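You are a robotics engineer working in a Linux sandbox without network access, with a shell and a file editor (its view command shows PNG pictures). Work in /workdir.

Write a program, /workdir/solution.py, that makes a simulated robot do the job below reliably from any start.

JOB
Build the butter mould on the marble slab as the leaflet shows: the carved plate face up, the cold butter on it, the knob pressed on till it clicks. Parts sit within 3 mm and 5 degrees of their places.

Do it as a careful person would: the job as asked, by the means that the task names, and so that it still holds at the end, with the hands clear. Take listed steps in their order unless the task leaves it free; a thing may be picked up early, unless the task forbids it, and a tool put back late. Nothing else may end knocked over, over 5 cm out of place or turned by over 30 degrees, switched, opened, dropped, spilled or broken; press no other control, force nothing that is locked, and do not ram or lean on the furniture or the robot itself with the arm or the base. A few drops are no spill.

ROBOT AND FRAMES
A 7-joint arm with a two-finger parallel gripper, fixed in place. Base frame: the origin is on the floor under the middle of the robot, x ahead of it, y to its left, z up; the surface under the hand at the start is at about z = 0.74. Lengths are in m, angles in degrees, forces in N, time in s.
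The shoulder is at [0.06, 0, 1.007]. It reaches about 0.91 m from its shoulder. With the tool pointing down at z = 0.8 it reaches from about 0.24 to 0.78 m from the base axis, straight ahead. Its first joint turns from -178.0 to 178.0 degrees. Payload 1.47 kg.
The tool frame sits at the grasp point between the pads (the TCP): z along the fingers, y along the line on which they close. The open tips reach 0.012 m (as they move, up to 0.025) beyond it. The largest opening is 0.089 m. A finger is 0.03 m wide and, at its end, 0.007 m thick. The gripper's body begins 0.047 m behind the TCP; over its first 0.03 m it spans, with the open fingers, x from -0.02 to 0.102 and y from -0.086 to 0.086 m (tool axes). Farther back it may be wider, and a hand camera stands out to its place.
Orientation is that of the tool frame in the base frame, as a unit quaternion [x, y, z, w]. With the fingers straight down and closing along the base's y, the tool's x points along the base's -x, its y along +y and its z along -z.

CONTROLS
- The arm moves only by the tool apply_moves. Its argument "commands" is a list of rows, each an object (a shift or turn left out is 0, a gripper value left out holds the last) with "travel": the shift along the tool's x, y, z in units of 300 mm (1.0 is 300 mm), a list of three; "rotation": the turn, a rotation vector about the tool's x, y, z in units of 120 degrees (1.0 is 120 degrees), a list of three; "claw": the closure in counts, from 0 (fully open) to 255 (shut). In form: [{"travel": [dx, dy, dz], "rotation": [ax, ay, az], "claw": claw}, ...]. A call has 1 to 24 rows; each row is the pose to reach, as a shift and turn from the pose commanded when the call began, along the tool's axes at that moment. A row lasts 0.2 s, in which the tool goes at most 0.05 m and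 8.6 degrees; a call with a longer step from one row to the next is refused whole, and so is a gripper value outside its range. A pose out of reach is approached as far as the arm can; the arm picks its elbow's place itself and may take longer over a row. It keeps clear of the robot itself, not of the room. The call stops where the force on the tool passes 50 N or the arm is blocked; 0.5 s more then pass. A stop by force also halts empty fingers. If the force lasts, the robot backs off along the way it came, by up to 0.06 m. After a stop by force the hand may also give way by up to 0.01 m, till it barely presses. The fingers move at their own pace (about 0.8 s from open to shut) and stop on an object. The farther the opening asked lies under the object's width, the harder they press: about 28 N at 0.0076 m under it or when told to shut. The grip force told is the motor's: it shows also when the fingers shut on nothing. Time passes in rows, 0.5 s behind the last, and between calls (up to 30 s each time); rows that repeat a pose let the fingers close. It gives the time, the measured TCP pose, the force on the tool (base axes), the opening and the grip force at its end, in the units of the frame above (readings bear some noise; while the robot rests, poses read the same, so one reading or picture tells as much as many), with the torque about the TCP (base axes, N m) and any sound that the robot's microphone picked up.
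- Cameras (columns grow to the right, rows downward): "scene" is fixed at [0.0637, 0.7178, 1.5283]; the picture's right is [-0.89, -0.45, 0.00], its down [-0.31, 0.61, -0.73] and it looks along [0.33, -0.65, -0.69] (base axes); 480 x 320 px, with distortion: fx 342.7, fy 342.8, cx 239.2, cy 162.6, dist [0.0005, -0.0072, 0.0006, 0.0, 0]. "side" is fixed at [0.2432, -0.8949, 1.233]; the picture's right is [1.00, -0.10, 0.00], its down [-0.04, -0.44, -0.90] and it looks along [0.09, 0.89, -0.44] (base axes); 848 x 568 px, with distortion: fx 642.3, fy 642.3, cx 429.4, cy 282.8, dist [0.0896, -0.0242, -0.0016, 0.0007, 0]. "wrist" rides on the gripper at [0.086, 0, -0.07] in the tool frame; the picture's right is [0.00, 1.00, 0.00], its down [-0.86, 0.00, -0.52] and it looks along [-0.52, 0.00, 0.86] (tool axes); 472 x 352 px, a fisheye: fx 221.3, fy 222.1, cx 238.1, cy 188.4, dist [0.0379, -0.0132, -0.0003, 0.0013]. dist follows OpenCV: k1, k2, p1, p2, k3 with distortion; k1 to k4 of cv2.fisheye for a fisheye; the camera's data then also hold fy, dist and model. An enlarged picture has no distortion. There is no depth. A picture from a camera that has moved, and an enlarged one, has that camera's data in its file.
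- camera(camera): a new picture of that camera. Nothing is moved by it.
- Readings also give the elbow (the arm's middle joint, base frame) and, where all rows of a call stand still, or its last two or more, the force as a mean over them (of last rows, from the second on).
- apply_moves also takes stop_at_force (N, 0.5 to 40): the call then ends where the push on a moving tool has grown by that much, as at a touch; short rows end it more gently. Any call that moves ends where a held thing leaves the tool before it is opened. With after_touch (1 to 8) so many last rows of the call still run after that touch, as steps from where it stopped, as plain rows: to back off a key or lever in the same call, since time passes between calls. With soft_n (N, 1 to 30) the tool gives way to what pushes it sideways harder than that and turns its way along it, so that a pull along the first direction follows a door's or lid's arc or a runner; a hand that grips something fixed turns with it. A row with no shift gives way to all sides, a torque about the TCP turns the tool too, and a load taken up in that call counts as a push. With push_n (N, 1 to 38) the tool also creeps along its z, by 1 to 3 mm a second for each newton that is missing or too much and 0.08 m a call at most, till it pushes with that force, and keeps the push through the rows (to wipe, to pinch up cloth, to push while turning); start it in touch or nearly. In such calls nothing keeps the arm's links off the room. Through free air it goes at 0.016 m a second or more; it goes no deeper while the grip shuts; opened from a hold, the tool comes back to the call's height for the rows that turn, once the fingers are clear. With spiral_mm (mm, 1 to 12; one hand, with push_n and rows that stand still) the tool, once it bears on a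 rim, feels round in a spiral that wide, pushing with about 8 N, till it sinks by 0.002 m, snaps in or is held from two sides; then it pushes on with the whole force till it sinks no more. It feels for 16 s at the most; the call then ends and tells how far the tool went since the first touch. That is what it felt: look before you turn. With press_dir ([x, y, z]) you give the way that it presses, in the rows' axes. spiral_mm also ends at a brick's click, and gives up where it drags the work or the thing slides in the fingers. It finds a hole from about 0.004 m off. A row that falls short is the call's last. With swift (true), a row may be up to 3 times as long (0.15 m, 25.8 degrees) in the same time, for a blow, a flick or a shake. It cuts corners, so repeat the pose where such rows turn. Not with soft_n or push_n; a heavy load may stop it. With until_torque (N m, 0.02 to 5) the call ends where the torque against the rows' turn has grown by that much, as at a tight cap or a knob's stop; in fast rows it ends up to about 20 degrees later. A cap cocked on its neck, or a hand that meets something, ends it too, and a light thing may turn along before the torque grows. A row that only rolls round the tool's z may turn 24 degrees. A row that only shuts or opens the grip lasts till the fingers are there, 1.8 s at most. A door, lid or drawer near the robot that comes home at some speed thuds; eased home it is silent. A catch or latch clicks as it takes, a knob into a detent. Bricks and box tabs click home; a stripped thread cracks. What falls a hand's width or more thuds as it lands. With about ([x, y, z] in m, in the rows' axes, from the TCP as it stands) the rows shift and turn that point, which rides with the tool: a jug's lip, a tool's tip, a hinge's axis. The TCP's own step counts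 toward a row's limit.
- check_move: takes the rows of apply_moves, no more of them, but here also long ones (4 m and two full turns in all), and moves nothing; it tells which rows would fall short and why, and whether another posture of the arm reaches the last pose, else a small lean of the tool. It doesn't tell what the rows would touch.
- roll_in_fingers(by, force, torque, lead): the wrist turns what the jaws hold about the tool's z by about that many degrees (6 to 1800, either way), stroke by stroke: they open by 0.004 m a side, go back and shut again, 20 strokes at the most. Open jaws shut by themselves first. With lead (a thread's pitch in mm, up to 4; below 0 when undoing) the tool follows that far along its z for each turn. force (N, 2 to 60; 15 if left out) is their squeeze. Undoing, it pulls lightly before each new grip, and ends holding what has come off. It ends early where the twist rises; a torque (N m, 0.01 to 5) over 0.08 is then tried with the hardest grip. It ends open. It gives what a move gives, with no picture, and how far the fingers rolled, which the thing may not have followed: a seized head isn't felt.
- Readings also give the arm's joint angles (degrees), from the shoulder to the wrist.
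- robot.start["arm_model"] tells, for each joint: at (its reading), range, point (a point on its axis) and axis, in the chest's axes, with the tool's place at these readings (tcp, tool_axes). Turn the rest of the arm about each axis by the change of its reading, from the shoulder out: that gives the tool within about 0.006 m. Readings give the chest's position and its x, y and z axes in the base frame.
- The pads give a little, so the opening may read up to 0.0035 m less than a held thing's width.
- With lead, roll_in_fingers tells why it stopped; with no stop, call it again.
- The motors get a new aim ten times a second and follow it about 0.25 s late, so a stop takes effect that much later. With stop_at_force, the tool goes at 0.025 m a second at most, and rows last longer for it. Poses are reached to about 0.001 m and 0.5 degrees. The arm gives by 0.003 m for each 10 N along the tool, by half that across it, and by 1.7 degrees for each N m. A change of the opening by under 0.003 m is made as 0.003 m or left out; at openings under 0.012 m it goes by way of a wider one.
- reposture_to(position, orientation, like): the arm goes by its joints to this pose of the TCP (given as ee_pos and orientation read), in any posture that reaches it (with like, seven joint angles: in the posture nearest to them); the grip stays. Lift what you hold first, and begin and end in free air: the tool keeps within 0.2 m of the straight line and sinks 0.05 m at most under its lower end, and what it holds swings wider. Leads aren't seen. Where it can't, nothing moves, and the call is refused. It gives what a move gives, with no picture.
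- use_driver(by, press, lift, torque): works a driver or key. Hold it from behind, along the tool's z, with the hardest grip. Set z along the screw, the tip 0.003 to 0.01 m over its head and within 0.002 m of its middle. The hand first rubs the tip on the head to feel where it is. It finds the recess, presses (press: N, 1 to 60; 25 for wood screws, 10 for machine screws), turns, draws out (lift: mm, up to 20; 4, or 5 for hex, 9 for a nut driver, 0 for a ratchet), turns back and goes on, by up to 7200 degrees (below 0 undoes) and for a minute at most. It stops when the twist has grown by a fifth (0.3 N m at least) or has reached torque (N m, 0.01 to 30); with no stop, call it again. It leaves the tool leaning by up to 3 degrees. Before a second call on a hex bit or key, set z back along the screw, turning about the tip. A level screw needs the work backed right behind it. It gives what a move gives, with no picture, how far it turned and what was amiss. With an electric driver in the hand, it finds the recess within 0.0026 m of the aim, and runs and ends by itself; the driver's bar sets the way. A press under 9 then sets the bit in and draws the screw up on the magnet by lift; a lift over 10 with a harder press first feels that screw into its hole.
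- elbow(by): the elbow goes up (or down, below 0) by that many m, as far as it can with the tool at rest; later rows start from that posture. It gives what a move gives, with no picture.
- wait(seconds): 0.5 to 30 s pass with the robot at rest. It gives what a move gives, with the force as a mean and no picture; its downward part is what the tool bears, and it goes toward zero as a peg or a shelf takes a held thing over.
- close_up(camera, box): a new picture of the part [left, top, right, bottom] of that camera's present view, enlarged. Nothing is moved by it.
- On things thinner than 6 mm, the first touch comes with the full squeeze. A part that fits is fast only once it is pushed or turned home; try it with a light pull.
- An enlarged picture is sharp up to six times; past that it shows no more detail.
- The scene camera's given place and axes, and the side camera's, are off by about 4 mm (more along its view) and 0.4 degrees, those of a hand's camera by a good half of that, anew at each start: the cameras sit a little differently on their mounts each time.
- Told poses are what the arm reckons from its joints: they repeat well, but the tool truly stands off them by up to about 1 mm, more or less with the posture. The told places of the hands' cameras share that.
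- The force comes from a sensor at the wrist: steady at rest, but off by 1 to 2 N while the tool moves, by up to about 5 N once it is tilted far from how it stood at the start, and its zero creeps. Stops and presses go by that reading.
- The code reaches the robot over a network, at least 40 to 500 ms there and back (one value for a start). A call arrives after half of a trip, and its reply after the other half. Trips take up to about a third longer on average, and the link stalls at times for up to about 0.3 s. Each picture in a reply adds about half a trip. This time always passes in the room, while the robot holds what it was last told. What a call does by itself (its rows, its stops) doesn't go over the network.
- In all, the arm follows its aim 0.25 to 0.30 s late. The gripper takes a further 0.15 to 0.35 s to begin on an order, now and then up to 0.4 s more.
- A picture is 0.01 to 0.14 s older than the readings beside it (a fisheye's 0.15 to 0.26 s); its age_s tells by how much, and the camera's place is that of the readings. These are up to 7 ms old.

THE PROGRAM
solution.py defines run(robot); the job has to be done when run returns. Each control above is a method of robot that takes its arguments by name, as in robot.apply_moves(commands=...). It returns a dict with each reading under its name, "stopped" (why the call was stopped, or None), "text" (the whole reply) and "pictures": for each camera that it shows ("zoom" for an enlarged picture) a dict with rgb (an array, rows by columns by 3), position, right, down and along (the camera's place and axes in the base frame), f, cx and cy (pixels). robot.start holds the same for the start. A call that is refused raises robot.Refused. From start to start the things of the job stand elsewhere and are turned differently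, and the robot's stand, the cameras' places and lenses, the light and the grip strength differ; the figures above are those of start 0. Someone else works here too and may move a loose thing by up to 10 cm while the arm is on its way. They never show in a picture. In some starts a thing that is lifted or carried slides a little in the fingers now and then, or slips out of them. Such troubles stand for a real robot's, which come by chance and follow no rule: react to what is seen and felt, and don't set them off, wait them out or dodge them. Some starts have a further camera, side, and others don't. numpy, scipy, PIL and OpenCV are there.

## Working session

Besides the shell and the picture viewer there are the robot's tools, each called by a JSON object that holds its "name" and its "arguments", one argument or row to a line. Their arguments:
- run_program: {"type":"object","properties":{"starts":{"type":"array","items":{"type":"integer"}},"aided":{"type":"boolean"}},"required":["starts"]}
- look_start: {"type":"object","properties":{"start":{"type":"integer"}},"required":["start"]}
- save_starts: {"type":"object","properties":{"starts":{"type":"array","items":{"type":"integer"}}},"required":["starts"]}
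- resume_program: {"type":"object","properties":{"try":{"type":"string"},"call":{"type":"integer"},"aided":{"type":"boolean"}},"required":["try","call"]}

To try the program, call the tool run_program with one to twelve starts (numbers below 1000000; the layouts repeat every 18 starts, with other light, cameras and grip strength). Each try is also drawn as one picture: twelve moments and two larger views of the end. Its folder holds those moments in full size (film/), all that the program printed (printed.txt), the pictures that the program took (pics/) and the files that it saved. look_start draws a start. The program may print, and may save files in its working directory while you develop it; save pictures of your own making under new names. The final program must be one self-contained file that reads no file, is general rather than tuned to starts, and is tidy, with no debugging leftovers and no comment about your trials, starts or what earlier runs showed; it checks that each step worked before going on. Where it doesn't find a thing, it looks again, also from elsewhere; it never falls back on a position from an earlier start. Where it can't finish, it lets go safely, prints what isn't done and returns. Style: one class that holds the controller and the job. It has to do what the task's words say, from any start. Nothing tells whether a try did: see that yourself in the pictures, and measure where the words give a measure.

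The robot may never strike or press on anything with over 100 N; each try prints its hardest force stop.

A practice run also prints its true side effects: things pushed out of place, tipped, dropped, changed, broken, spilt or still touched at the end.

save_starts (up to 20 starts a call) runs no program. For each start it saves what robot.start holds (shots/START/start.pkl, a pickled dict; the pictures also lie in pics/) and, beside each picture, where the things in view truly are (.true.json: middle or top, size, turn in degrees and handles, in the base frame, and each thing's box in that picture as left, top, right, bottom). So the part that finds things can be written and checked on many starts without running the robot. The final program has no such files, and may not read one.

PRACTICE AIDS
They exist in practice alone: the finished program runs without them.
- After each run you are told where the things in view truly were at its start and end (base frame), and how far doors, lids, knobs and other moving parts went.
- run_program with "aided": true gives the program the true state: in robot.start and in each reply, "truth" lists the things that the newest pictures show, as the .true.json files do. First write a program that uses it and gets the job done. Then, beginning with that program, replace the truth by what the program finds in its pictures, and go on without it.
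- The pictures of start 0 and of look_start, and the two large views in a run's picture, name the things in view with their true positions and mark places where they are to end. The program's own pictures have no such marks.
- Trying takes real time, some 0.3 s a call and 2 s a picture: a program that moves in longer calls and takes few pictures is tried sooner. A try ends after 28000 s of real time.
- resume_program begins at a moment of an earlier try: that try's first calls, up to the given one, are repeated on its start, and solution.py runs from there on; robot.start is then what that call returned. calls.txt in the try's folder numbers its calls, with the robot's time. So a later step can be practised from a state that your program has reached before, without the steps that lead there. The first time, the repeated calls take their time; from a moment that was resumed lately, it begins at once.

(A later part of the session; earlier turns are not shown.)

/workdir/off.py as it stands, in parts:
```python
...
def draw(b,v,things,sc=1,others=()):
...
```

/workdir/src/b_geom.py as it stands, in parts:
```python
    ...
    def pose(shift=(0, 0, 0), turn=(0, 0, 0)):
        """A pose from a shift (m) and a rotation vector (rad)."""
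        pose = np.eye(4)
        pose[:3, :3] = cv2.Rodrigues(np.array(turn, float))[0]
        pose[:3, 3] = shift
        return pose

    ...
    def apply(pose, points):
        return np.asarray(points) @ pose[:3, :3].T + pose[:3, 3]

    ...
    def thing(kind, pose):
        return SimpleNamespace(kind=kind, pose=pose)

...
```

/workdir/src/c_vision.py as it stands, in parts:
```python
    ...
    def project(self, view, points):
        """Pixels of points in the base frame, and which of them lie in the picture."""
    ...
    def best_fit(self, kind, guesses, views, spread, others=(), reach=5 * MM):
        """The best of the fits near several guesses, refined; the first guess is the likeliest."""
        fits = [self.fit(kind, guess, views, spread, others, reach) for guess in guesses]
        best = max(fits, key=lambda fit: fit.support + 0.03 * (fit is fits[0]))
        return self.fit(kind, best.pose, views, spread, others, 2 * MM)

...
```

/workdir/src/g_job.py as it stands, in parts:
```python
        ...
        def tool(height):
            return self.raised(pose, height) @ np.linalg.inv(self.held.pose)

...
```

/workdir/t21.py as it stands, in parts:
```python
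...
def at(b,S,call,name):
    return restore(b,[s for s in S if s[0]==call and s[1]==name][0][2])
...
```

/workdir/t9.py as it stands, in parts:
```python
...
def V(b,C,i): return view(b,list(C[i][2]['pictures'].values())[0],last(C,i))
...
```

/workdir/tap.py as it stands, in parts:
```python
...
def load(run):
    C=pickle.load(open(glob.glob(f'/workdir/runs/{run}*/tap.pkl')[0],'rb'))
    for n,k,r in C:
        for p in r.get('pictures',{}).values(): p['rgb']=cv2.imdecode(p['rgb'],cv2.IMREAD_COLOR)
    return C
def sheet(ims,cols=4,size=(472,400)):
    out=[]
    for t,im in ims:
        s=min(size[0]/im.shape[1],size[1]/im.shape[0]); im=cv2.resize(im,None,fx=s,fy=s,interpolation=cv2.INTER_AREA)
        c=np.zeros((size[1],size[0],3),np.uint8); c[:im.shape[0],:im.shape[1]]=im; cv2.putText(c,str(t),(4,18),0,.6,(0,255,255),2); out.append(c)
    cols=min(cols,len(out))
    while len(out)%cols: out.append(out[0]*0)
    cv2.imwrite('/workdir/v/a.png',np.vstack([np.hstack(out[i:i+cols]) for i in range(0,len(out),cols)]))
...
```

```bash
cd /workdir && cat t21.py t9.py off.py tap.py calls.py src/z_dev.py ed.py; cat t23.py
```

```text
from t9 import *
def load(run):
    C=tap.load(run); S=pickle.load(open(glob.glob(f'/workdir/runs/{run}*/states.pkl')[0],'rb'))
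    b=ButterMould(SimpleNamespace(start=C[0][2],Refused=KeyError))
    return C,S,b
def at(b,S,call,name):
    return restore(b,[s for s in S if s[0]==call and s[1]==name][0][2])
def views(b,C,idx):
    keep=b.tool,b.opening; out=[V(b,C,i) for i in idx]; b.tool,b.opening=keep; return out
if __name__=='__main__':
    np.set_printoptions(precision=2,suppress=True,linewidth=170)
    C,S,b=load('029_start59')
    for call,kind,cur in ((509,'side',510),(634,'side',635),(856,'block',859)):
        at(b,S,call,'advance'); part=[t for t in b.things if t.kind==kind][0]
        hold=(b.plan(part) or b.plan_move(part)).hold
        b.read(last(C,cur)); b.aim=b.tool
        hover=b.raised(part.pose@hold.before,.01); target=b.raised(hover,max(0,TABLE_Z+TALLEST+.03-hover[2,3]))
        s,g=b.polar(b.tool),b.polar(target); print(call,s,g,b.posture(b.tool),b.posture(target))
        ways=sorted(b.ways(s,g),key=lambda o:o[0]); print(len(ways))
        w=ways[0][1]
        for p in w[::3]: print('  ',p,b.posture(b.from_polar(p)))
from off import *
import tap,sys,re
def last(C,i):
    while 'ee_pos' not in C[i][2]: i-=1
    return C[i][2]
def mount(run,b):
    m=re.search(r'calibrated \d+ \[(.*?)\]',open(glob.glob(f'/workdir/runs/{run}*/log.txt')[0]).read())
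    v=np.array(m.group(1).split(),float)*np.repeat([MM,DEG],3); b.mount_fix=b.pose(v[:3],v[3:])
def V(b,C,i): return view(b,list(C[i][2]['pictures'].values())[0],last(C,i))
if __name__=='__main__':
    ims=[]
    for run,groups in (('015_start56',[(60,),(62,),(68,69),(71,72),(79,80)]),('015_start57',[(70,),(72,),(79,80),(82,83),(94,95)])):
        C=tap.load(run); b=ButterMould(SimpleNamespace(start=C[0][2])); mount(run,b); V(b,C,next(i for i in range(1,20) if C[i][0]=="camera"))
        for g in groups:
            vs=[V(b,C,i) for i in g]; t=[t for t in C[g[0]][2]['truth'] if 'cold' in t['name']][0]; k,P=tpose(b,t); line=f"{run} {g} {t['tilt']} w={b.opening:.4f}"
            for size in ((99,47,42),(99,46,42),(99,45,42),(98,46,42)):
                SIZE['butter']=size; b.models['butter']=b.build_model('butter')
                f=b.fit('butter',P,vs,(5,5,5,5,5,5),(),6*MM); f=b.fit('butter',f.pose,vs,(5,5,5,5,5,5),(),2*MM)
                c=b.apply(f.pose,(0,0,.021))-t['centre']; line+=f" | {f.support:.2f} {(b.tool[:3,:3].T@c*1000).round(1)}"
                if size==(99,47,42) and run.endswith('56'): ims.append((g,draw(b,vs[-1],[f])))
            print(line)
    tap.sheet(ims,cols=3,size=(500,560))
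import numpy as np, cv2, pickle, glob
from scipy.spatial.transform import Rotation
src=''.join(open(f).read() for f in sorted(glob.glob('/workdir/src/[a-z]_*.py')))
exec(compile(src,'all','exec'))
NAME={'marble slab':'slab','grooved side':'side','end board':'end','brass staple':'staple','carved plate':'plate','cold butter':'butter','pressing block':'block','wooden knob':'knob','leaflet':'leaflet','butter tile':'tile','staple rest':'rest'}
def mk(i=0):
    return ButterMould(SimpleNamespace(start=pickle.load(open(f'/workdir/shots/{i}/start.pkl','rb')),Refused=KeyError))
def view(b,pic,l):
    T=np.eye(4); T[:3,:3]=Rotation.from_quat(l['orientation']).as_matrix(); T[:3,3]=l['ee_pos']
    b.tool=T; b.opening=l['width']; return b.make_view(pic)
def tpose(b,t):
    k=NAME[t['name']]; yaw=t['yaw']+(90 if k in('end','staple') else 0)
    return k,b.pose([*t['centre'][:2],t['centre'][2]-t['size'][2]/2],[0,0,np.radians(yaw)])
def draw(b,v,things,sc=1,others=()):
    im=cv2.resize(v.picture['rgb'][...,::-1].copy(),None,fx=sc,fy=sc,interpolation=cv2.INTER_CUBIC)
    for t in things:
        model=b.models[t.kind]; camera=b.camera_pose(v); pose=t.pose
        to_eye=b.unit(b.apply(np.linalg.inv(pose),camera[:3,3])-model.points)
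        facing=np.stack([(model.first*to_eye).sum(1),(model.second*to_eye).sum(1)]); both=facing.min(0)>0
        middle=b.unit(model.first+model.second); g=b.unit(np.cross(model.tangents,to_eye)); g*=np.sign((g*middle).sum(1))[:,None]
        P=b.apply(pose,model.points+model.radii[:,None]*np.where(both[:,None],middle,g))
        w=np.where(both,model.crease,model.outline)*(facing.max(0)>0)
        u,ok=b.project(v,P); ok&=(w>0)&b.in_sight(v,P,[o for o in list(things)+list(others) if o is not t])&~b.hidden(P,camera[:3,3],pose,model.boxes,-.001)
        for p in u[ok]: cv2.circle(im,tuple(int(x) for x in ((p+.5)*sc-.5)*16),12,(255,0,255),-1,cv2.LINE_AA,4)
    return im
import pickle,cv2,glob,numpy as np,sys
def load(run):
    C=pickle.load(open(glob.glob(f'/workdir/runs/{run}*/tap.pkl')[0],'rb'))
    for n,k,r in C:
        for p in r.get('pictures',{}).values(): p['rgb']=cv2.imdecode(p['rgb'],cv2.IMREAD_COLOR)
    return C
def sheet(ims,cols=4,size=(472,400)):
    out=[]
    for t,im in ims:
        s=min(size[0]/im.shape[1],size[1]/im.shape[0]); im=cv2.resize(im,None,fx=s,fy=s,interpolation=cv2.INTER_AREA)
        c=np.zeros((size[1],size[0],3),np.uint8); c[:im.shape[0],:im.shape[1]]=im; cv2.putText(c,str(t),(4,18),0,.6,(0,255,255),2); out.append(c)
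    cols=min(cols,len(out))
    while len(out)%cols: out.append(out[0]*0)
    cv2.imwrite('/workdir/v/a.png',np.vstack([np.hstack(out[i:i+cols]) for i in range(0,len(out),cols)]))
if __name__=='__main__':
    C=load(sys.argv[1]); ims=[]
    for a in sys.argv[2:]:
        lo,hi=map(int,a.split('-')) if '-' in a else (int(a),int(a))
        ims+=[(i,p['rgb'][...,::-1]) for i in range(lo,min(hi+1,len(C))) for p in C[i][2].get('pictures',{}).values()]
    sheet(ims,size=(400,400))
import tap,sys
C=tap.load(sys.argv[1]); lo,hi=map(int,sys.argv[2].split('-')); name=sys.argv[3] if len(sys.argv)>3 else None
for i in range(lo,min(hi+1,len(C))):
    n,k,r=C[i]
    if 'ee_pos' in r: print(i,n[:5],r['t'],r['ee_pos'],r['contact_force'],r['wrist_torque'],r['width'],r['finger_force'],len(k.get('commands',[])),(r['stopped'] or '')[:48],[l for l in r['text'].split('\n') if 'sound' in l or 'hear' in l])
    else: print(i,n,r.get('refused',''))
    if name:
        for t in r.get('truth',[]):
            if name in t['name']: print('      ',t['centre'],t['yaw'],t['tilt'],t['foot_top_z'])


import pickle, time, traceback, copy, base64
class Tap:
    def __init__(s, robot):
        s.r = robot; s.start = robot.start; s.Refused = robot.Refused; s.calls = [("start", {}, s.pack(robot.start))]
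    def pack(s, res):
        res = dict(res)
        res["pictures"] = {k: {**p, "rgb": cv2.imencode(".png", np.ascontiguousarray(p["rgb"]))[1]} for k, p in (res.get("pictures") or {}).items()}
        return res
    def __getattr__(s, name):
        def call(**kw):
            try:
                res = getattr(s.r, name)(**kw)
            except s.Refused as e:
                s.calls.append((name, kw, {"refused": str(e)})); raise
            s.calls.append((name, kw, s.pack(res)))
            return res
        return call
LOG, STATES = [], []
RESUME = None
INJECT = None
def _n(self): return len(getattr(self.robot, 'calls', [0])) - 1
def _log(self, *a):
    def f(x):
        if isinstance(x, (float, np.floating)): return f"{x:.3g}"
        if isinstance(x, np.ndarray): return "[" + " ".join(f"{v:.2f}" for v in x.ravel()) + "]"
        return str(x)
    LOG.append(f"{_n(self):4d} " + " ".join(f(x) for x in a))
ButterMould.log = _log
ButterMould.mmdeg = lambda self, T: self.between(np.eye(4), T) / np.repeat([MM, DEG], 3)
KEEP = "mould built things missing held mount_fix mount counter counter_colour aim clicked tool opening chest shoulder".split()
def _snap(name):
    old = getattr(ButterMould, name)
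    def new(self, *a):
        st = {k: getattr(self, k) for k in KEEP}
        st["args"] = [[v.index for v in x] if isinstance(x, list) and x and hasattr(x[0], "features") else x for x in a]
        STATES.append((_n(self), name, pickle.dumps(st)))
        return old(self, *a)
    setattr(ButterMould, name, new)
for _name in ("advance", "recover", "locate", "rearrange", "review_mould", "review_things"): _snap(_name)
_mv = ButterMould.make_view
def _make_view(self, p):
    v = _mv(self, p); v.index = _n(self); return v
ButterMould.make_view = _make_view
def restore(b, blob):
    st = pickle.loads(blob); args = st.pop("args"); b.__dict__.update(st); b.build_mould(); return args
def run(robot):
    tap = Tap(robot); t0 = time.process_time()
    try:
        if RESUME:
            name, blob, start = pickle.loads(base64.b64decode(RESUME))
            now = robot.start; start["pictures"] = {"wrist": {**start["lens"], "rgb": np.zeros((352, 472, 3), np.uint8)}}
            tap.start = start; b = ButterMould(tap); restore(b, blob); b.read(now)
            tap.calls[0] = ("start", {}, tap.pack(start))
            b.survey = b.recover if name == "recover" else lambda: None
        else:
            b = ButterMould(tap)
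        if INJECT: INJECT(b)
        b.run()
    except Exception:
        LOG.append(traceback.format_exc()); print(traceback.format_exc()[-600:])
    finally:
        LOG.append(f"cpu {time.process_time() - t0:.0f}")
        open("log.txt", "w").write("\n".join(LOG) + "\n")
        pickle.dump(tap.calls, open("tap.pkl", "wb")); pickle.dump(STATES, open("states.pkl", "wb"))
import glob
def sub(old, new, count=1):
    hits=[f for f in sorted(glob.glob('/workdir/src/*.py')) if old in open(f).read()]
    assert len(hits)==1, (hits, old)
    s=open(hits[0]).read(); assert count!=1 or s.count(old)==1, (s.count(old), old)
    open(hits[0],'w').write(s.replace(old,new))
def cut(a,b,new):
    hits=[f for f in sorted(glob.glob('/workdir/src/*.py')) if a in open(f).read()]
    assert len(hits)==1, (hits, a)
    s=open(hits[0]).read(); i=s.index(a); j=s.index(b,i+1) if b else len(s)
    open(hits[0],'w').write(s[:i]+new+s[j:])
from t21 import *
np.set_printoptions(precision=1,suppress=True,linewidth=170)
for s in (55,59,57,60):
    C,S,b=load(f'029_start{s}')
    for n,name,blob in [x for x in S if x[1]=='review_mould'][:3]:
        a=restore(b,blob); vs=views(b,C,a[0]); 
        b.mould.pose=b.best_fit("mould",[b.mould.pose],vs,(5,5,.3,.1,.1,3),b.things).pose
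        out=[]
        for m in b.built:
            f=b.fit_member(m,vs,b.things,(2,2,1,1,1,2),4*MM); k=b.fit_member(m,vs,b.things,(.3,.3,.3,.1,.1,.1),1*MM)
            seat=m.seat; m.seat=seat@b.pose((0.002,0.002,0)); k2=b.fit_member(m,vs,b.things,(.3,.3,.3,.1,.1,.1),1*MM); m.seat=seat
            out.append(f"{m.kind[:3]} n{f.samples} {f.support:.2f}/{k.support:.2f}/{k2.support:.2f} off {b.misfit(f.pose,m.slot)[0]:.1f}")
        print(s,n,' | '.join(out),flush=True)
```

```bash
cd /workdir && python3 - <<'E'
import tap,glob,re
C=tap.load('030_start67')
for i in range(236,262):
    n,k,r=C[i]
    ts=[t for t in r.get('truth',[]) if 'brass' in t['name']]
    print(i,n,r.get('ee_pos'),[(t['centre'],t['yaw'],t['tilt']) for t in ts])
print(ts)
E
grep -n "" runs/030_start67*/log.txt | awk '$2>=225 && $2<=330' | cut -d: -f2- | head -120
```

```text
236 apply_moves [0.5921, -0.0632, 0.8405] [([0.591, -0.065, 0.752], 110.0, 0), ([0.468, 0.087, 0.826], 14.0, 0)]
237 close_up None [([0.591, -0.065, 0.752], 110.0, 0), ([0.468, 0.087, 0.826], 14.0, 0)]
238 apply_moves [0.5913, -0.063, 0.7982] [([0.591, -0.065, 0.752], 110.0, 0), ([0.468, 0.087, 0.826], 14.0, 0)]
239 close_up None [([0.591, -0.065, 0.752], 110.0, 0), ([0.468, 0.087, 0.826], 14.0, 0)]
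240 apply_moves [0.5913, -0.0632, 0.7982] [([0.591, -0.065, 0.752], 110.0, 0), ([0.468, 0.087, 0.826], 14.0, 0)]
241 apply_moves [0.5918, -0.0639, 0.7779] [([0.591, -0.065, 0.752], 110.0, 0), ([0.468, 0.087, 0.826], 14.0, 0)]
242 apply_moves [0.5919, -0.0639, 0.778] [([0.591, -0.065, 0.752], 110.0, 0), ([0.468, 0.087, 0.826], 14.0, 0)]
243 apply_moves [0.5918, -0.064, 0.778] [([0.591, -0.065, 0.753], 110.0, 1), ([0.468, 0.087, 0.826], 14.0, 0)]
244 camera None [([0.591, -0.065, 0.753], 110.0, 1), ([0.468, 0.087, 0.826], 14.0, 0)]
245 apply_moves [0.5924, -0.0631, 0.7929] [([0.591, -0.064, 0.767], 110.0, 1), ([0.468, 0.087, 0.826], 14.0, 0)]
246 apply_moves [0.6222, 0.1261, 0.8951] [([0.622, 0.125, 0.87], -166.0, 1), ([0.468, 0.087, 0.826], 14.0, 0)]
247 apply_moves [0.6225, 0.1261, 0.8949] [([0.622, 0.125, 0.87], -166.0, 1), ([0.468, 0.087, 0.826], 14.0, 0)]
248 camera None [([0.622, 0.125, 0.87], -166.0, 1), ([0.468, 0.087, 0.826], 14.0, 0)]
249 close_up None [([0.622, 0.125, 0.87], -166.0, 1), ([0.468, 0.087, 0.826], 14.0, 0)]
250 apply_moves [0.6234, 0.1268, 0.8955] [([0.623, 0.126, 0.87], -166.0, 1), ([0.468, 0.087, 0.826], 14.0, 0)]
251 apply_moves [0.6197, 0.129, 0.8749] [([0.62, 0.129, 0.849], -166.0, 2), ([0.468, 0.087, 0.826], 14.0, 0)]
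252 apply_moves [0.6204, 0.1291, 0.8689] [([0.62, 0.129, 0.844], -166.0, 2), ([0.468, 0.087, 0.826], 14.0, 0)]
253 apply_moves [0.6197, 0.1288, 0.8685] [([0.62, 0.128, 0.843], -166.0, 1), ([0.468, 0.087, 0.826], 14.0, 0)]
254 camera None [([0.62, 0.128, 0.843], -166.0, 1), ([0.468, 0.087, 0.826], 14.0, 0)]
255 close_up None [([0.62, 0.128, 0.844], -166.0, 1), ([0.468, 0.087, 0.826], 14.0, 0)]
256 apply_moves [0.6193, 0.128, 0.8751] [([0.619, 0.128, 0.85], -166.0, 3), ([0.468, 0.087, 0.826], 14.0, 0)]
257 apply_moves [0.6204, 0.1286, 0.8694] [([0.62, 0.129, 0.844], -166.0, 3), ([0.468, 0.087, 0.826], 14.0, 0)]
258 camera None [([0.62, 0.129, 0.844], -166.0, 3), ([0.468, 0.087, 0.826], 14.0, 0)]
259 close_up None [([0.62, 0.129, 0.844], -166.0, 3), ([0.468, 0.087, 0.826], 14.0, 0)]
260 apply_moves [0.6188, 0.1288, 0.8749] [([0.619, 0.129, 0.85], -166.0, 3), ([0.468, 0.087, 0.826], 14.0, 0)]
261 apply_moves [0.6197, 0.1291, 0.8692] [([0.619, 0.129, 0.844], -166.0, 3), ([0.468, 0.087, 0.826], 14.0, 0)]
[{'name': 'brass staple', 'centre': [0.619, 0.129, 0.844], 'size': [0.014, 0.088, 0.025], 'yaw': -166.0, 'tilt': 3, 'foot_top_z': [0.83, 0.858]}, {'name': 'brass staple', 'centre': [0.468, 0.087, 0.826], 'size': [0.014, 0.088, 0.025], 'yaw': 14.0, 'tilt': 0, 'foot_top_z': [0.814, 0.839]}]
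 225 held 0.886 [-1.60 -0.18 -1.05 -0.00 0.99 0.14]
 225 mould 0.857 [-0.60 0.18 0.31 -0.02 -0.04 -0.03]
 228 lowered 5.5 0.176 5.58 [0.3, 0.0, 0.1]
 232 mould 0.838 [-0.00 0.03 0.05 -0.02 -0.02 0.04]
 232 inspect staple 0.898 [0.21 0.24 -0.34 -0.02 -0.41 0.06]
 232 BUILT staple 0.283 -0.338 False
 232 PLAN staple 0.113 [0.00 0.00 37.12 180.00 0.00 0.00] 0.032 1 0
 234   review staple 62 0.814 0.413
 234   review knob 60 0.772 0.487
 234   review block 3 0.369 0.528
 237 refit staple 0.925 [0.39 0.03 -0.12 -0.07 -0.42 0.12]
 239 refit staple 0.891 [0.47 0.30 -0.13 0.67 -0.20 0.07]
 243 grip 14 11.8
 244 held 0.848 [-0.54 0.94 -1.87 -0.03 1.53 0.11]
 249 held 0.881 [-3.91 -1.38 -2.52 0.04 1.55 0.27]
 249 mould 0.84 [-0.01 -0.15 -0.46 -0.04 -0.05 -0.05]
 252 stopped stopped in row 4: the force on the tool changed by [0.6204, 0.1291, 0.8689] [0.1, -0.6, 0.9]
 252 lowered 2.5 0.889 14.2 [0.1, -0.6, 0.9]
 253 stopped stopped in row 3: the force on the tool changed by [0.6197, 0.1288, 0.8685] [-0.2, -0.2, -0.6]
 253 lowered 2.5 0.109 13.7 [-0.2, -0.2, -0.6]
 255 held 0.809 [0.01 0.01 0.85 -0.00 0.93 -0.08]
 255 mould 0.841 [-0.30 0.07 0.17 -0.03 -0.01 -0.01]
 257 stopped stopped in row 4: the force on the tool changed by [0.6204, 0.1286, 0.8694] [0.2, -0.1, 1.3]
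 257 lowered 3.5 0.928 15.3 [0.2, -0.1, 1.3]
 259 held 0.885 [-0.59 0.32 -1.11 -0.01 0.47 0.11]
 259 mould 0.845 [0.23 0.02 -0.21 -0.01 -0.01 0.01]
 261 stopped stopped in row 4: the force on the tool changed by [0.6197, 0.1291, 0.8692] [0.2, -0.4, 1.1]
 261 lowered 2.5 0.401 14.1 [0.2, -0.4, 1.1]
 262 stopped stopped in row 3: the force on the tool changed by [0.6199, 0.1283, 0.8683] [0.7, -0.4, -0.1]
 262 lowered 2.5 0.488 13.2 [0.7, -0.4, -0.1]
 264 held 0.903 [-0.27 -0.34 -0.03 0.01 2.04 -0.02]
 264 mould 0.796 [-0.01 0.82 0.23 0.01 -0.01 -0.05]
 266 stopped stopped in row 4: the force on the tool changed by [0.6203, 0.1292, 0.8693] [0.2, -0.5, 0.9]
 266 lowered 2.5 0.845 13.9 [0.2, -0.5, 0.9]
 267 stopped stopped in row 3: the force on the tool changed by [0.6202, 0.1291, 0.8685] [0.4, -0.6, -0.1]
 267 lowered 2.5 0.889 13.1 [0.4, -0.6, -0.1]
 269 held 0.89 [-1.08 0.19 0.32 -0.01 1.14 -0.10]
 269 mould 0.848 [0.02 -0.82 0.07 0.01 -0.01 -0.07]
 271 stopped stopped in row 4: the force on the tool changed by [0.6205, 0.1271, 0.8693] [0.1, -0.3, 1.1]
 271 lowered 3.5 0.529 14.1 [0.1, -0.3, 1.1]
 272 stopped stopped in row 3: the force on the tool changed by [0.6203, 0.127, 0.8683] [0.2, -0.4, -0.4]
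 272 lowered 3.5 0.812 13.1 [0.2, -0.4, -0.4]
 274 held 0.907 [-1.39 -1.41 -0.86 0.06 2.42 0.03]
 274 mould 0.816 [0.09 0.32 0.03 -0.03 0.01 0.06]
 276 stopped stopped in row 4: the force on the tool changed by [0.6186, 0.1278, 0.8696] [-0.1, 0.0, 0.6]
 276 lowered 3 0.358 13.5 [-0.1, 0.0, 0.6]
 277 stopped stopped in row 3: the force on the tool changed by [0.619, 0.1279, 0.8688] [-0.2, 0.0, 0.2]
 277 lowered 3 0.427 12.7 [-0.2, 0.0, 0.2]
 279 held 0.915 [-1.30 0.42 -0.43 -0.01 1.91 -0.04]
 279 mould 0.824 [-0.08 -0.25 0.10 -0.00 -0.01 -0.07]
 281 stopped stopped in row 4: the force on the tool changed by [0.6197, 0.1273, 0.8695] [0.3, -0.1, 1.1]
 281 lowered 2.5 0.725 12.8 [0.3, -0.1, 1.1]
 282 stopped stopped in row 4: the force on the tool changed by [0.6198, 0.1277, 0.8684] [0.4, -0.1, -0.1]
 282 lowered 2.5 0.989 11.7 [0.4, -0.1, -0.1]
 284 held 0.908 [0.17 -0.39 1.20 0.02 2.02 -0.02]
 284 mould 0.828 [0.04 0.12 -0.06 -0.01 -0.02 0.04]
 286 stopped stopped in row 4: the force on the tool changed by [0.6199, 0.1256, 0.8687] [0.0, 0.1, 1.1]
 286 lowered 4.5 1.14 13.3 [0.0, 0.1, 1.1]
 287 stopped stopped in row 3: the force on the tool changed by [0.6184, 0.1254, 0.8684] [-0.1, -0.1, 0.0]
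 287 lowered 4.5 0.83 13 [-0.1, -0.1, 0.0]
 289 held 0.911 [-0.26 -0.23 -0.35 0.02 0.40 -0.07]
 289 mould 0.842 [0.25 -0.26 -0.33 -0.00 -0.02 -0.13]
 291 stopped stopped in row 4: the force on the tool changed by [0.6204, 0.1257, 0.8689] [0.4, -0.2, 1.0]
 291 lowered 4 1.18 13.4 [0.4, -0.2, 1.0]
 292 stopped stopped in row 3: the force on the tool changed by [0.6201, 0.1254, 0.868] [0.0, -0.2, -0.4]
 292 lowered 4 0.77 12.5 [0.0, -0.2, -0.4]
 294 held 0.881 [-0.18 0.45 0.71 -0.02 1.49 0.12]
 294 mould 0.831 [-0.37 0.12 0.11 0.01 -0.02 -0.02]
 295 INTERRUPTED the staple does not go in
 297 held 0.834 [0.26 0.40 -0.52 -0.01 -0.11 -0.02]
 301 held 0.893 [0.75 0.58 2.64 -0.03 -2.35 -0.28]
 303 stopped stopped in row 9: the force on the tool changed by [0.4808, 0.3136, 0.7776] [0.4, -0.3, 0.5]
 303 put down [0.24 -0.46 -1.82 0.07 -0.30 -0.07] [0.4, -0.3, 0.5]
 306 refit staple 0.935 [2.27 -0.50 -0.08 -0.19 -0.57 -0.12]
 316   review rest 117 0.759 0.46
 316   review knob 120 0.854 0.333
 316   review block 219 0.862 0.377
 316   review staple 312 0.845 0.307
 324   member plate 0 0 0 0.347 -0.154
 324   member butter 237 0.912 0.932 0.441 -0.00859
 324   member side 553 0.894 0.914 0.629 -0.328
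 324   member side 583 0.912 0.915 0.928 -0.154
 324   member end 148 0.837 0.918 0.446 0.216
 324   member end 161 0.889 0.943 0.364 0.0851
 324   member staple 317 0.888 0.893 0.325 -0.285
 324 PLAN staple 0.0156 [-0.00 -0.00 37.12 0.00 180.00 0.00] 0.032 1 0
 328 refit staple 0.913 [-0.94 -0.74 -0.11 -0.12 1.76 0.16]
 330 refit staple 0.899 [-0.24 0.16 -0.13 0.37 -0.37 0.05]
```

```bash
cd /workdir && cat src/e_plan.py
```

```text
    # ------------------------------------------------------------------ planning

    def seat_between(self, x):
        """The seat across both sides, at their grooves or holes that lie near x (mm) on the slab."""
        a, b = (self.apply(side.seat, (x * MM * np.sign(side.seat[0, 0]), 0, 0))
                for side in self.built if side.kind == "side")
        dx, dy, _ = (a - b) * np.sign(a[1] - b[1])
        return self.pose((*(a + b)[:2] / 2, SIZE["slab"][2] * MM), (0, 0, np.arctan2(dy, dx)))

    def seats(self, kind):
        """The places of the parts of a kind in the slab's frame, by the parts as they sit."""
        floor = self.pose((0, 0, SIZE["slab"][2] * MM))
        if kind == "plate":
            return [floor]
        if kind == "butter":
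            return [self.raised(floor, SIZE["plate"][2] * MM)]
        if kind == "side":
            return [floor @ self.pose(turn=(0, 0, turn)) @ self.pose((0, PIN_Y * MM, 0)) for turn in (0, np.pi)]
        if kind == "end":
            return [self.seat_between(x) for x in (-GROOVE_X, GROOVE_X)]
        if kind == "staple":
            return [self.raised(self.seat_between(x), (SIZE["side"][2] - STAPLE_LEG) * MM) for x in (-HOLE_X, HOLE_X)]
        if kind == "block":
            sides, ends = ([part.seat for part in self.built if part.kind == k] for k in ("side", "end"))
            return [self.pose((np.mean(ends, axis=0)[0, 3], np.mean(sides, axis=0)[1, 3],
                               floor[2, 3] + (SIZE["plate"][2] + SIZE["butter"][2]) * MM),
                              (0, 0, np.mean([np.arctan(side[1, 0] / side[0, 0]) for side in sides])))]
        return [self.pose(self.apply(part.seat, (0, 0, SIZE["block"][2] * MM)))
                for part in self.built if part.kind == "block"]

    @staticmethod
    def turns(kind):
        """The turns about its upright axis that leave a part looking the same."""
        return np.arange(0, 360, {"side": 360, "knob": 30}.get(kind, 180)) * DEG

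    def slots(self, kind):
        """The free seats of a kind, each with every turn in which a part may sit there."""
        taken = [part.slot.number for part in self.built if part.kind == kind]
        return [SimpleNamespace(kind=kind, number=number, turn=turn)
                for number in range(LOOSE[kind]) if number not in taken for turn in self.turns(kind)]

    def goal(self, slot):
        """The pose in the base frame of a part that sits in a slot."""
        return self.mould.pose @ self.seats(slot.kind)[slot.number] @ self.pose(turn=(0, 0, slot.turn))

    def misfit(self, pose, slot):
        """How far (mm) a part's lower corners lie beside their places, and how high over them."""
        size = self.models[slot.kind].size * (slot.kind != "knob")
        corners = np.array([(-1, -1, 0), (-1, 1, 0), (1, -1, 0), (1, 1, 0)]) * size / 2
        error = (self.apply(np.linalg.inv(self.goal(slot)) @ pose, corners) - corners) / MM
        return np.abs(error[:, :2]).max(), error[:, 2].mean()

    def grasps(self, kind):
        """Costs and tool poses in the frame of an upright part that suit its seat, the cheapest first."""
        depth = self.tip_depth((SIZE[kind][1] - 2) * MM)
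        grasps = []
        for heading, tilt, share in itertools.product(
                self.turns("knob" if kind == "knob" else "plate"), (0, 8, -8, 16, -16, 25, -25),
                (0, 0.5, -0.5, 1, -1) if OFF_MIDDLE[kind] else (0,)):
            tips = np.array([share * OFF_MIDDLE[kind], 0, TIPS[kind] + 15 * np.sin(abs(tilt) * DEG)]) * MM
            grasps.append((abs(tilt) / 8 + 1.5 * abs(share),
                           self.hand_pose(tips, heading, tilt * DEG) @ self.pose((0, 0, -depth))))
        return sorted(grasps, key=lambda grasp: grasp[0])

    def awkwardness(self, tool, opening, things):
        """The cost of having the open hand at a pose and lifting it from there; inf if it can't be."""
        fingers, body = (min(self.clearance(tool, points, things), self.apply(tool, points)[:, 2].min() - TABLE_Z + spare) / MM
                         for points, spare in zip(self.hand_points(opening), (0, -5 * MM)))
        lifted = self.raised(tool, max(TABLE_Z + TALLEST + 0.045 - tool[2, 3], 0.05))
        if fingers < 0.9 or body < 3.0 or not (self.reachable(lifted) and self.reachable(tool)):
            return np.inf
        heading = abs(self.polar(tool)[3]) / DEG
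        failed = sum(np.linalg.norm((tool - other)[:2, 3]) < 0.03 and np.abs(tool - other)[:3, :3].max() < 0.1
                     for other in self.failures)
        return max(0, 5 - fingers) + max(0, 15 - body) / 3 + max(0, heading - 120) / 40 + failed ** 2

    def depth(self, kind, grasp):
        """How far the fingers have to draw back from a grasp to be clear of the part."""
        points = self.apply(np.linalg.inv(grasp), self.skin(self.models[kind].bulk, 5 * MM))
        return self.tip_depth(0.0) - points[np.abs(points[:, 0]) < 0.02, 2].min(initial=0.02)

    def hold(self, part, grasp, width, squeeze):
        """A grasp with the opening that best suits the things round a part, and its cost."""
        cost, opening = min((self.awkwardness(part.pose @ grasp, width + 2 * margin * MM, self.obstacles(part))
                             + (9 - margin) / 5, width + 2 * margin * MM) for margin in (9, 6, 4))
        before = grasp @ self.pose(-(self.depth(part.kind, grasp) + 8 * MM) * UP)
        hand = np.vstack(self.hand_points(opening))
        if cost < np.inf and not (self.reachable(part.pose @ before) and all(
                self.clearance(self.raised(part.pose @ before, height), hand, self.obstacles()) > 2 * MM
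                for height in (0, 0.02, 0.05))):
            cost = np.inf
        return SimpleNamespace(part=part, grasp=grasp, before=before, width=width, opening=opening, cost=cost,
                               squeeze=(BUTTER_GRIP if part.kind == "butter" else squeeze) * MM)

    def plan(self, part):
        """The cheapest hold in which an upright part can be taken and seated, with its slot, or None."""
        kind, best = part.kind, None
        width, others = SIZE[kind][1] * MM, self.obstacles(part, self.mould)
        fingers = self.hand_points(width + 6 * MM)[0]
        for cost, grasp in self.grasps(kind) if self.lean(part.pose) < 20 * DEG else ():
            if best is not None and cost >= best.cost:
                break
            hold = self.hold(part, grasp, width, LIGHT_GRIP)
            for slot in self.slots(kind) if hold.cost < np.inf else ():
                tool = self.raised(self.goal(slot) @ grasp, RELEASE[kind] * MM)
                swing = abs(self.polar(tool)[3] - self.polar(part.pose @ grasp)[3])
                total = cost + hold.cost + 0.1 * swing + self.awkwardness(tool, width + 8 * MM, others)
                if (total < (np.inf if best is None else best.cost)
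                        and self.clearance(tool, fingers, [self.mould]) > 0.5 * MM
                        and self.reachable(self.raised(tool, ENTRY[kind] * MM + 0.035))):
                    best = SimpleNamespace(hold=hold, slot=slot, cost=total)
        return best


    @staticmethod
    def steps(kind, face):
        """How many quarter turns in the fingers it takes to set a part upright from a face."""
        if face[0] == 0:
            return int(face[1] != 0)
        return 1 if abs(face[0]) == 90 and SIZE[kind][0] * MM < WIDEST else 2

    def finger_frames(self, part):
        """The tool's axes in a part's frame for grasps from above, with the part's width in them."""
        for axis, sign, angle in itertools.product(range(3), (1, -1), np.arange(0, 360, 15) * DEG):
            across, first, second = np.roll(np.eye(3), -axis, axis=0)
            along = np.cos(angle) * first + np.sin(angle) * second
            frame, faces = np.eye(4), self.models[part.kind].bulk[0] @ across
            frame[:3] = np.transpose([np.cross(sign * across, along), sign * across, along, faces.mean() * across])
            if (np.ptp(faces) < WIDEST and abs(part.pose[2, axis]) < 0.7
                    and np.pi - self.lean(part.pose @ frame) < MOST_SLANT and self.reachable(part.pose @ frame)):
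                yield frame, np.ptp(faces)

    def moves(self, part):
        """The grasps of a part that lies anyhow, each with a face to lay it on, the cheapest first."""
        kind, core, moves = part.kind, self.models[part.kind].core, []
        pad = np.array(list(itertools.product(np.arange(-13.5, 15, 3), [0], np.arange(-25.5, 0, 3)))) * MM
        depths = np.arange(-8, 17, 1.5 if np.ptp(core, axis=0).min() < 15 * MM and kind != "end" else 3)
        for frame, width in self.finger_frames(part):
            across, hand = np.abs(frame[:3, 1]), np.vstack(self.hand_points(width))
            spots = np.array(list(itertools.product(*[
                np.mean(ends) + np.linspace(-1, 1, 1 + 2 * int(np.ptp(ends) / 0.024)) * (np.ptp(ends) / 2 - 5 * MM)
                * (np.ptp(ends) >= 0.024) for ends in (core * (1 - across)).T])))
            tips = np.vstack([spots + frame[:3, 3] + beyond * MM * frame[:3, 2] for beyond in depths])
            points = tips[:, None] + pad @ frame[:3, :3].T
            covered = ((points > core[0]) & (points < core[1]) | (across > 0)).all(-1)
            area = 9.0 * covered.sum(1)
            bearing = (points * covered[..., None]).sum(1) / np.maximum(covered.sum(1), 1)[:, None]
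            lever = np.linalg.norm((bearing - core.mean(0)) * (1 - across), axis=1) / MM
            costs = lever / (3 if kind == "butter" else 8) + np.maximum(0, 400 - area) / 60
            places = tips - self.tip_depth(width) * frame[:3, 2]

            def lowest(pose):
                return self.apply(pose, places)[:, 2] + (hand @ (pose @ frame)[2, :3]).min() - TABLE_Z

            for face in FACES:
                laid = self.laid(kind, face, np.zeros(3), 0)
                slants = np.pi - np.array([self.lean(part.pose @ frame), self.lean(laid @ frame)])
                if slants[1] < MOST_SLANT:
                    free = (area > 40) & (lowest(part.pose) > 1.2 * MM) & (lowest(laid) > 2 * MM)
                    extra = 30 * self.steps(kind, face) + ((slants / (30 * DEG)) ** 2).sum()
                    moves += [SimpleNamespace(cost=cost + extra, width=width, face=face,
                                              grasp=self.pose(place - frame[:3, 3]) @ frame)
                              for cost, place in zip(costs[free], places[free])]
        alone = [self.thing(kind, np.eye(4))]
        for move in sorted(moves, key=lambda move: move.cost):
            fingers, body = self.hand_points(move.width + 8 * MM)
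            if (self.gap(self.apply(move.grasp, body), alone) > 6 * MM
                    and self.gap(self.apply(move.grasp, fingers), alone) > 2 * MM):
                yield move

    def handy(self, part, face):
        """Whether a part that lies on a face can be taken for its seat, or for a turn towards upright."""
        steps = self.steps(part.kind, face)
        if steps == 0:
            grasps = [(grasp, SIZE[part.kind][1] * MM) for _, grasp in self.grasps(part.kind)[:4]]
        else:
            grasps = [(move.grasp, move.width) for move in itertools.islice(self.moves(part), 12)
                      if self.steps(part.kind, move.face) < steps]
        return any(self.hold(part, grasp, width, LIGHT_GRIP).cost < 6 for grasp, width in grasps)

    def free_place(self, part, move):
        """The best pose on the free counter in which a move may end, or None."""
        kind, others = part.kind, self.obstacles(part)
        spots = self.grid(self.shoulder - 0.7, self.shoulder + 0.7, 0.035, 0.0).reshape(-1, 3)
        spots = spots[self.on_counter(spots, 0.11)]
        room = cv2.distanceTransform((self.relief(others) == 0).astype(np.uint8), cv2.DIST_L2, 5) * CELL
        room = room[tuple(self.cells(spots).T[::-1])] - self.models[kind].size[0] / 2
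        radius = np.linalg.norm((spots - self.shoulder)[:, :2], axis=1)
        costs = (np.linalg.norm(spots - self.middle(part), axis=1) / 0.08 + np.maximum(0, 0.08 - room) / 0.012
                 + ((radius - 0.45) / 0.09) ** 2)
        heading, options = self.polar(part.pose @ move.grasp)[3], []
        skin = self.skin(self.models[kind].bulk, 0.01)
        for index, yaw in itertools.product(costs.argsort()[:6], np.arange(0, 360, 30) * DEG):
            pose = self.laid(kind, move.face, spots[index], yaw)
            tool, gap = pose @ move.grasp, self.clearance(pose, skin, others)
            if gap > 0.012:
                options.append((costs[index] + max(0, 0.05 - gap) / 0.01 + abs(self.polar(tool)[3] - heading)
                                + self.awkwardness(tool, move.width + 8 * MM, others), pose))
        lay, found = part.pose, None
        for cost, part.pose in sorted(options, key=lambda option: option[0])[:12]:
            if cost < np.inf and self.handy(part, move.face):
                found = part.pose
                break
        part.pose = lay
        return found

    def plan_move(self, part):
        """A hold and a place that bring a part to the free counter, as near to upright as can be, or None."""
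        best, tried = None, {face: [] for face in FACES}
        for move in self.moves(part):
            if best is not None and move.cost >= best.cost:
                break
            if len(tried[move.face]) == 4:
                continue
            hold = self.hold(part, move.grasp, move.width, TURNING_GRIP)
            frame = move.grasp[:3, :3].round(2).tolist()
            if move.cost + hold.cost < (np.inf if best is None else best.cost) and frame not in tried[move.face]:
                tried[move.face].append(frame)
                place = self.free_place(part, move)
                if place is not None:
                    best = SimpleNamespace(hold=hold, place=place, cost=move.cost + hold.cost)
        return best
```

```bash
cd /workdir && cat > t24.py <<'E'
from t21 import *
np.set_printoptions(precision=2,suppress=True,linewidth=170)
C,S,b=load('030_start67')
print([(s[0],s[1]) for s in S if 220<s[0]<260])
at(b,S,232,'advance') 
G=np.linalg.inv(b.pose((0,0,.03712),(np.pi,0,0)))
ims=[]
for i in (244,249):
    v=V(b,C,i); P=v.tool@G
    t=[t for t in C[i][2]['truth'] if 'brass' in t['name']][0]
    print(b.apply(P,(0,0,.0125)),t)
    f=b.best_fit('staple',[P],[v],(5,2,5,.5,5,.8),[])
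    print(f.support,b.mmdeg(np.linalg.inv(P)@f.pose),f.samples)
    sc=3 if i==244 else 1.6
    for th in (b.thing('staple',P),f):
        im=draw(b,v,[th],sc); 
        if i==244:
            u=b.project(v,b.apply(P,(0,0,.0125)))[0]*sc; x,y=int(u[0]),int(u[1]); im=im[max(0,y-280):y+280,x-280:x+280]
        ims.append((i,im)); print(im.shape)
tap.sheet(ims,cols=2,size=(760,700))
E
OMP_NUM_THREADS=1 python3 t24.py
```

```text
[(232, 'advance'), (232, 'advance'), (234, 'review_things')]
[ 0.59 -0.06  0.75] {'name': 'brass staple', 'centre': [0.591, -0.065, 0.753], 'size': [0.014, 0.088, 0.025], 'yaw': 110.0, 'tilt': 1, 'foot_top_z': [0.74, 0.765]}
0.8515066438124298 [-0.49  0.93 -1.83 -0.03  1.5   0.14] 46
(560, 560, 3)
(560, 560, 3)
[0.62 0.13 0.87] {'name': 'brass staple', 'centre': [0.622, 0.125, 0.87], 'size': [0.014, 0.088, 0.025], 'yaw': -166.0, 'tilt': 1, 'foot_top_z': [0.856, 0.883]}
0.8119316956846574 [-0.55 -1.   -1.66  0.03  3.11  0.02] 48
(755, 755, 3)
(755, 755, 3)
```

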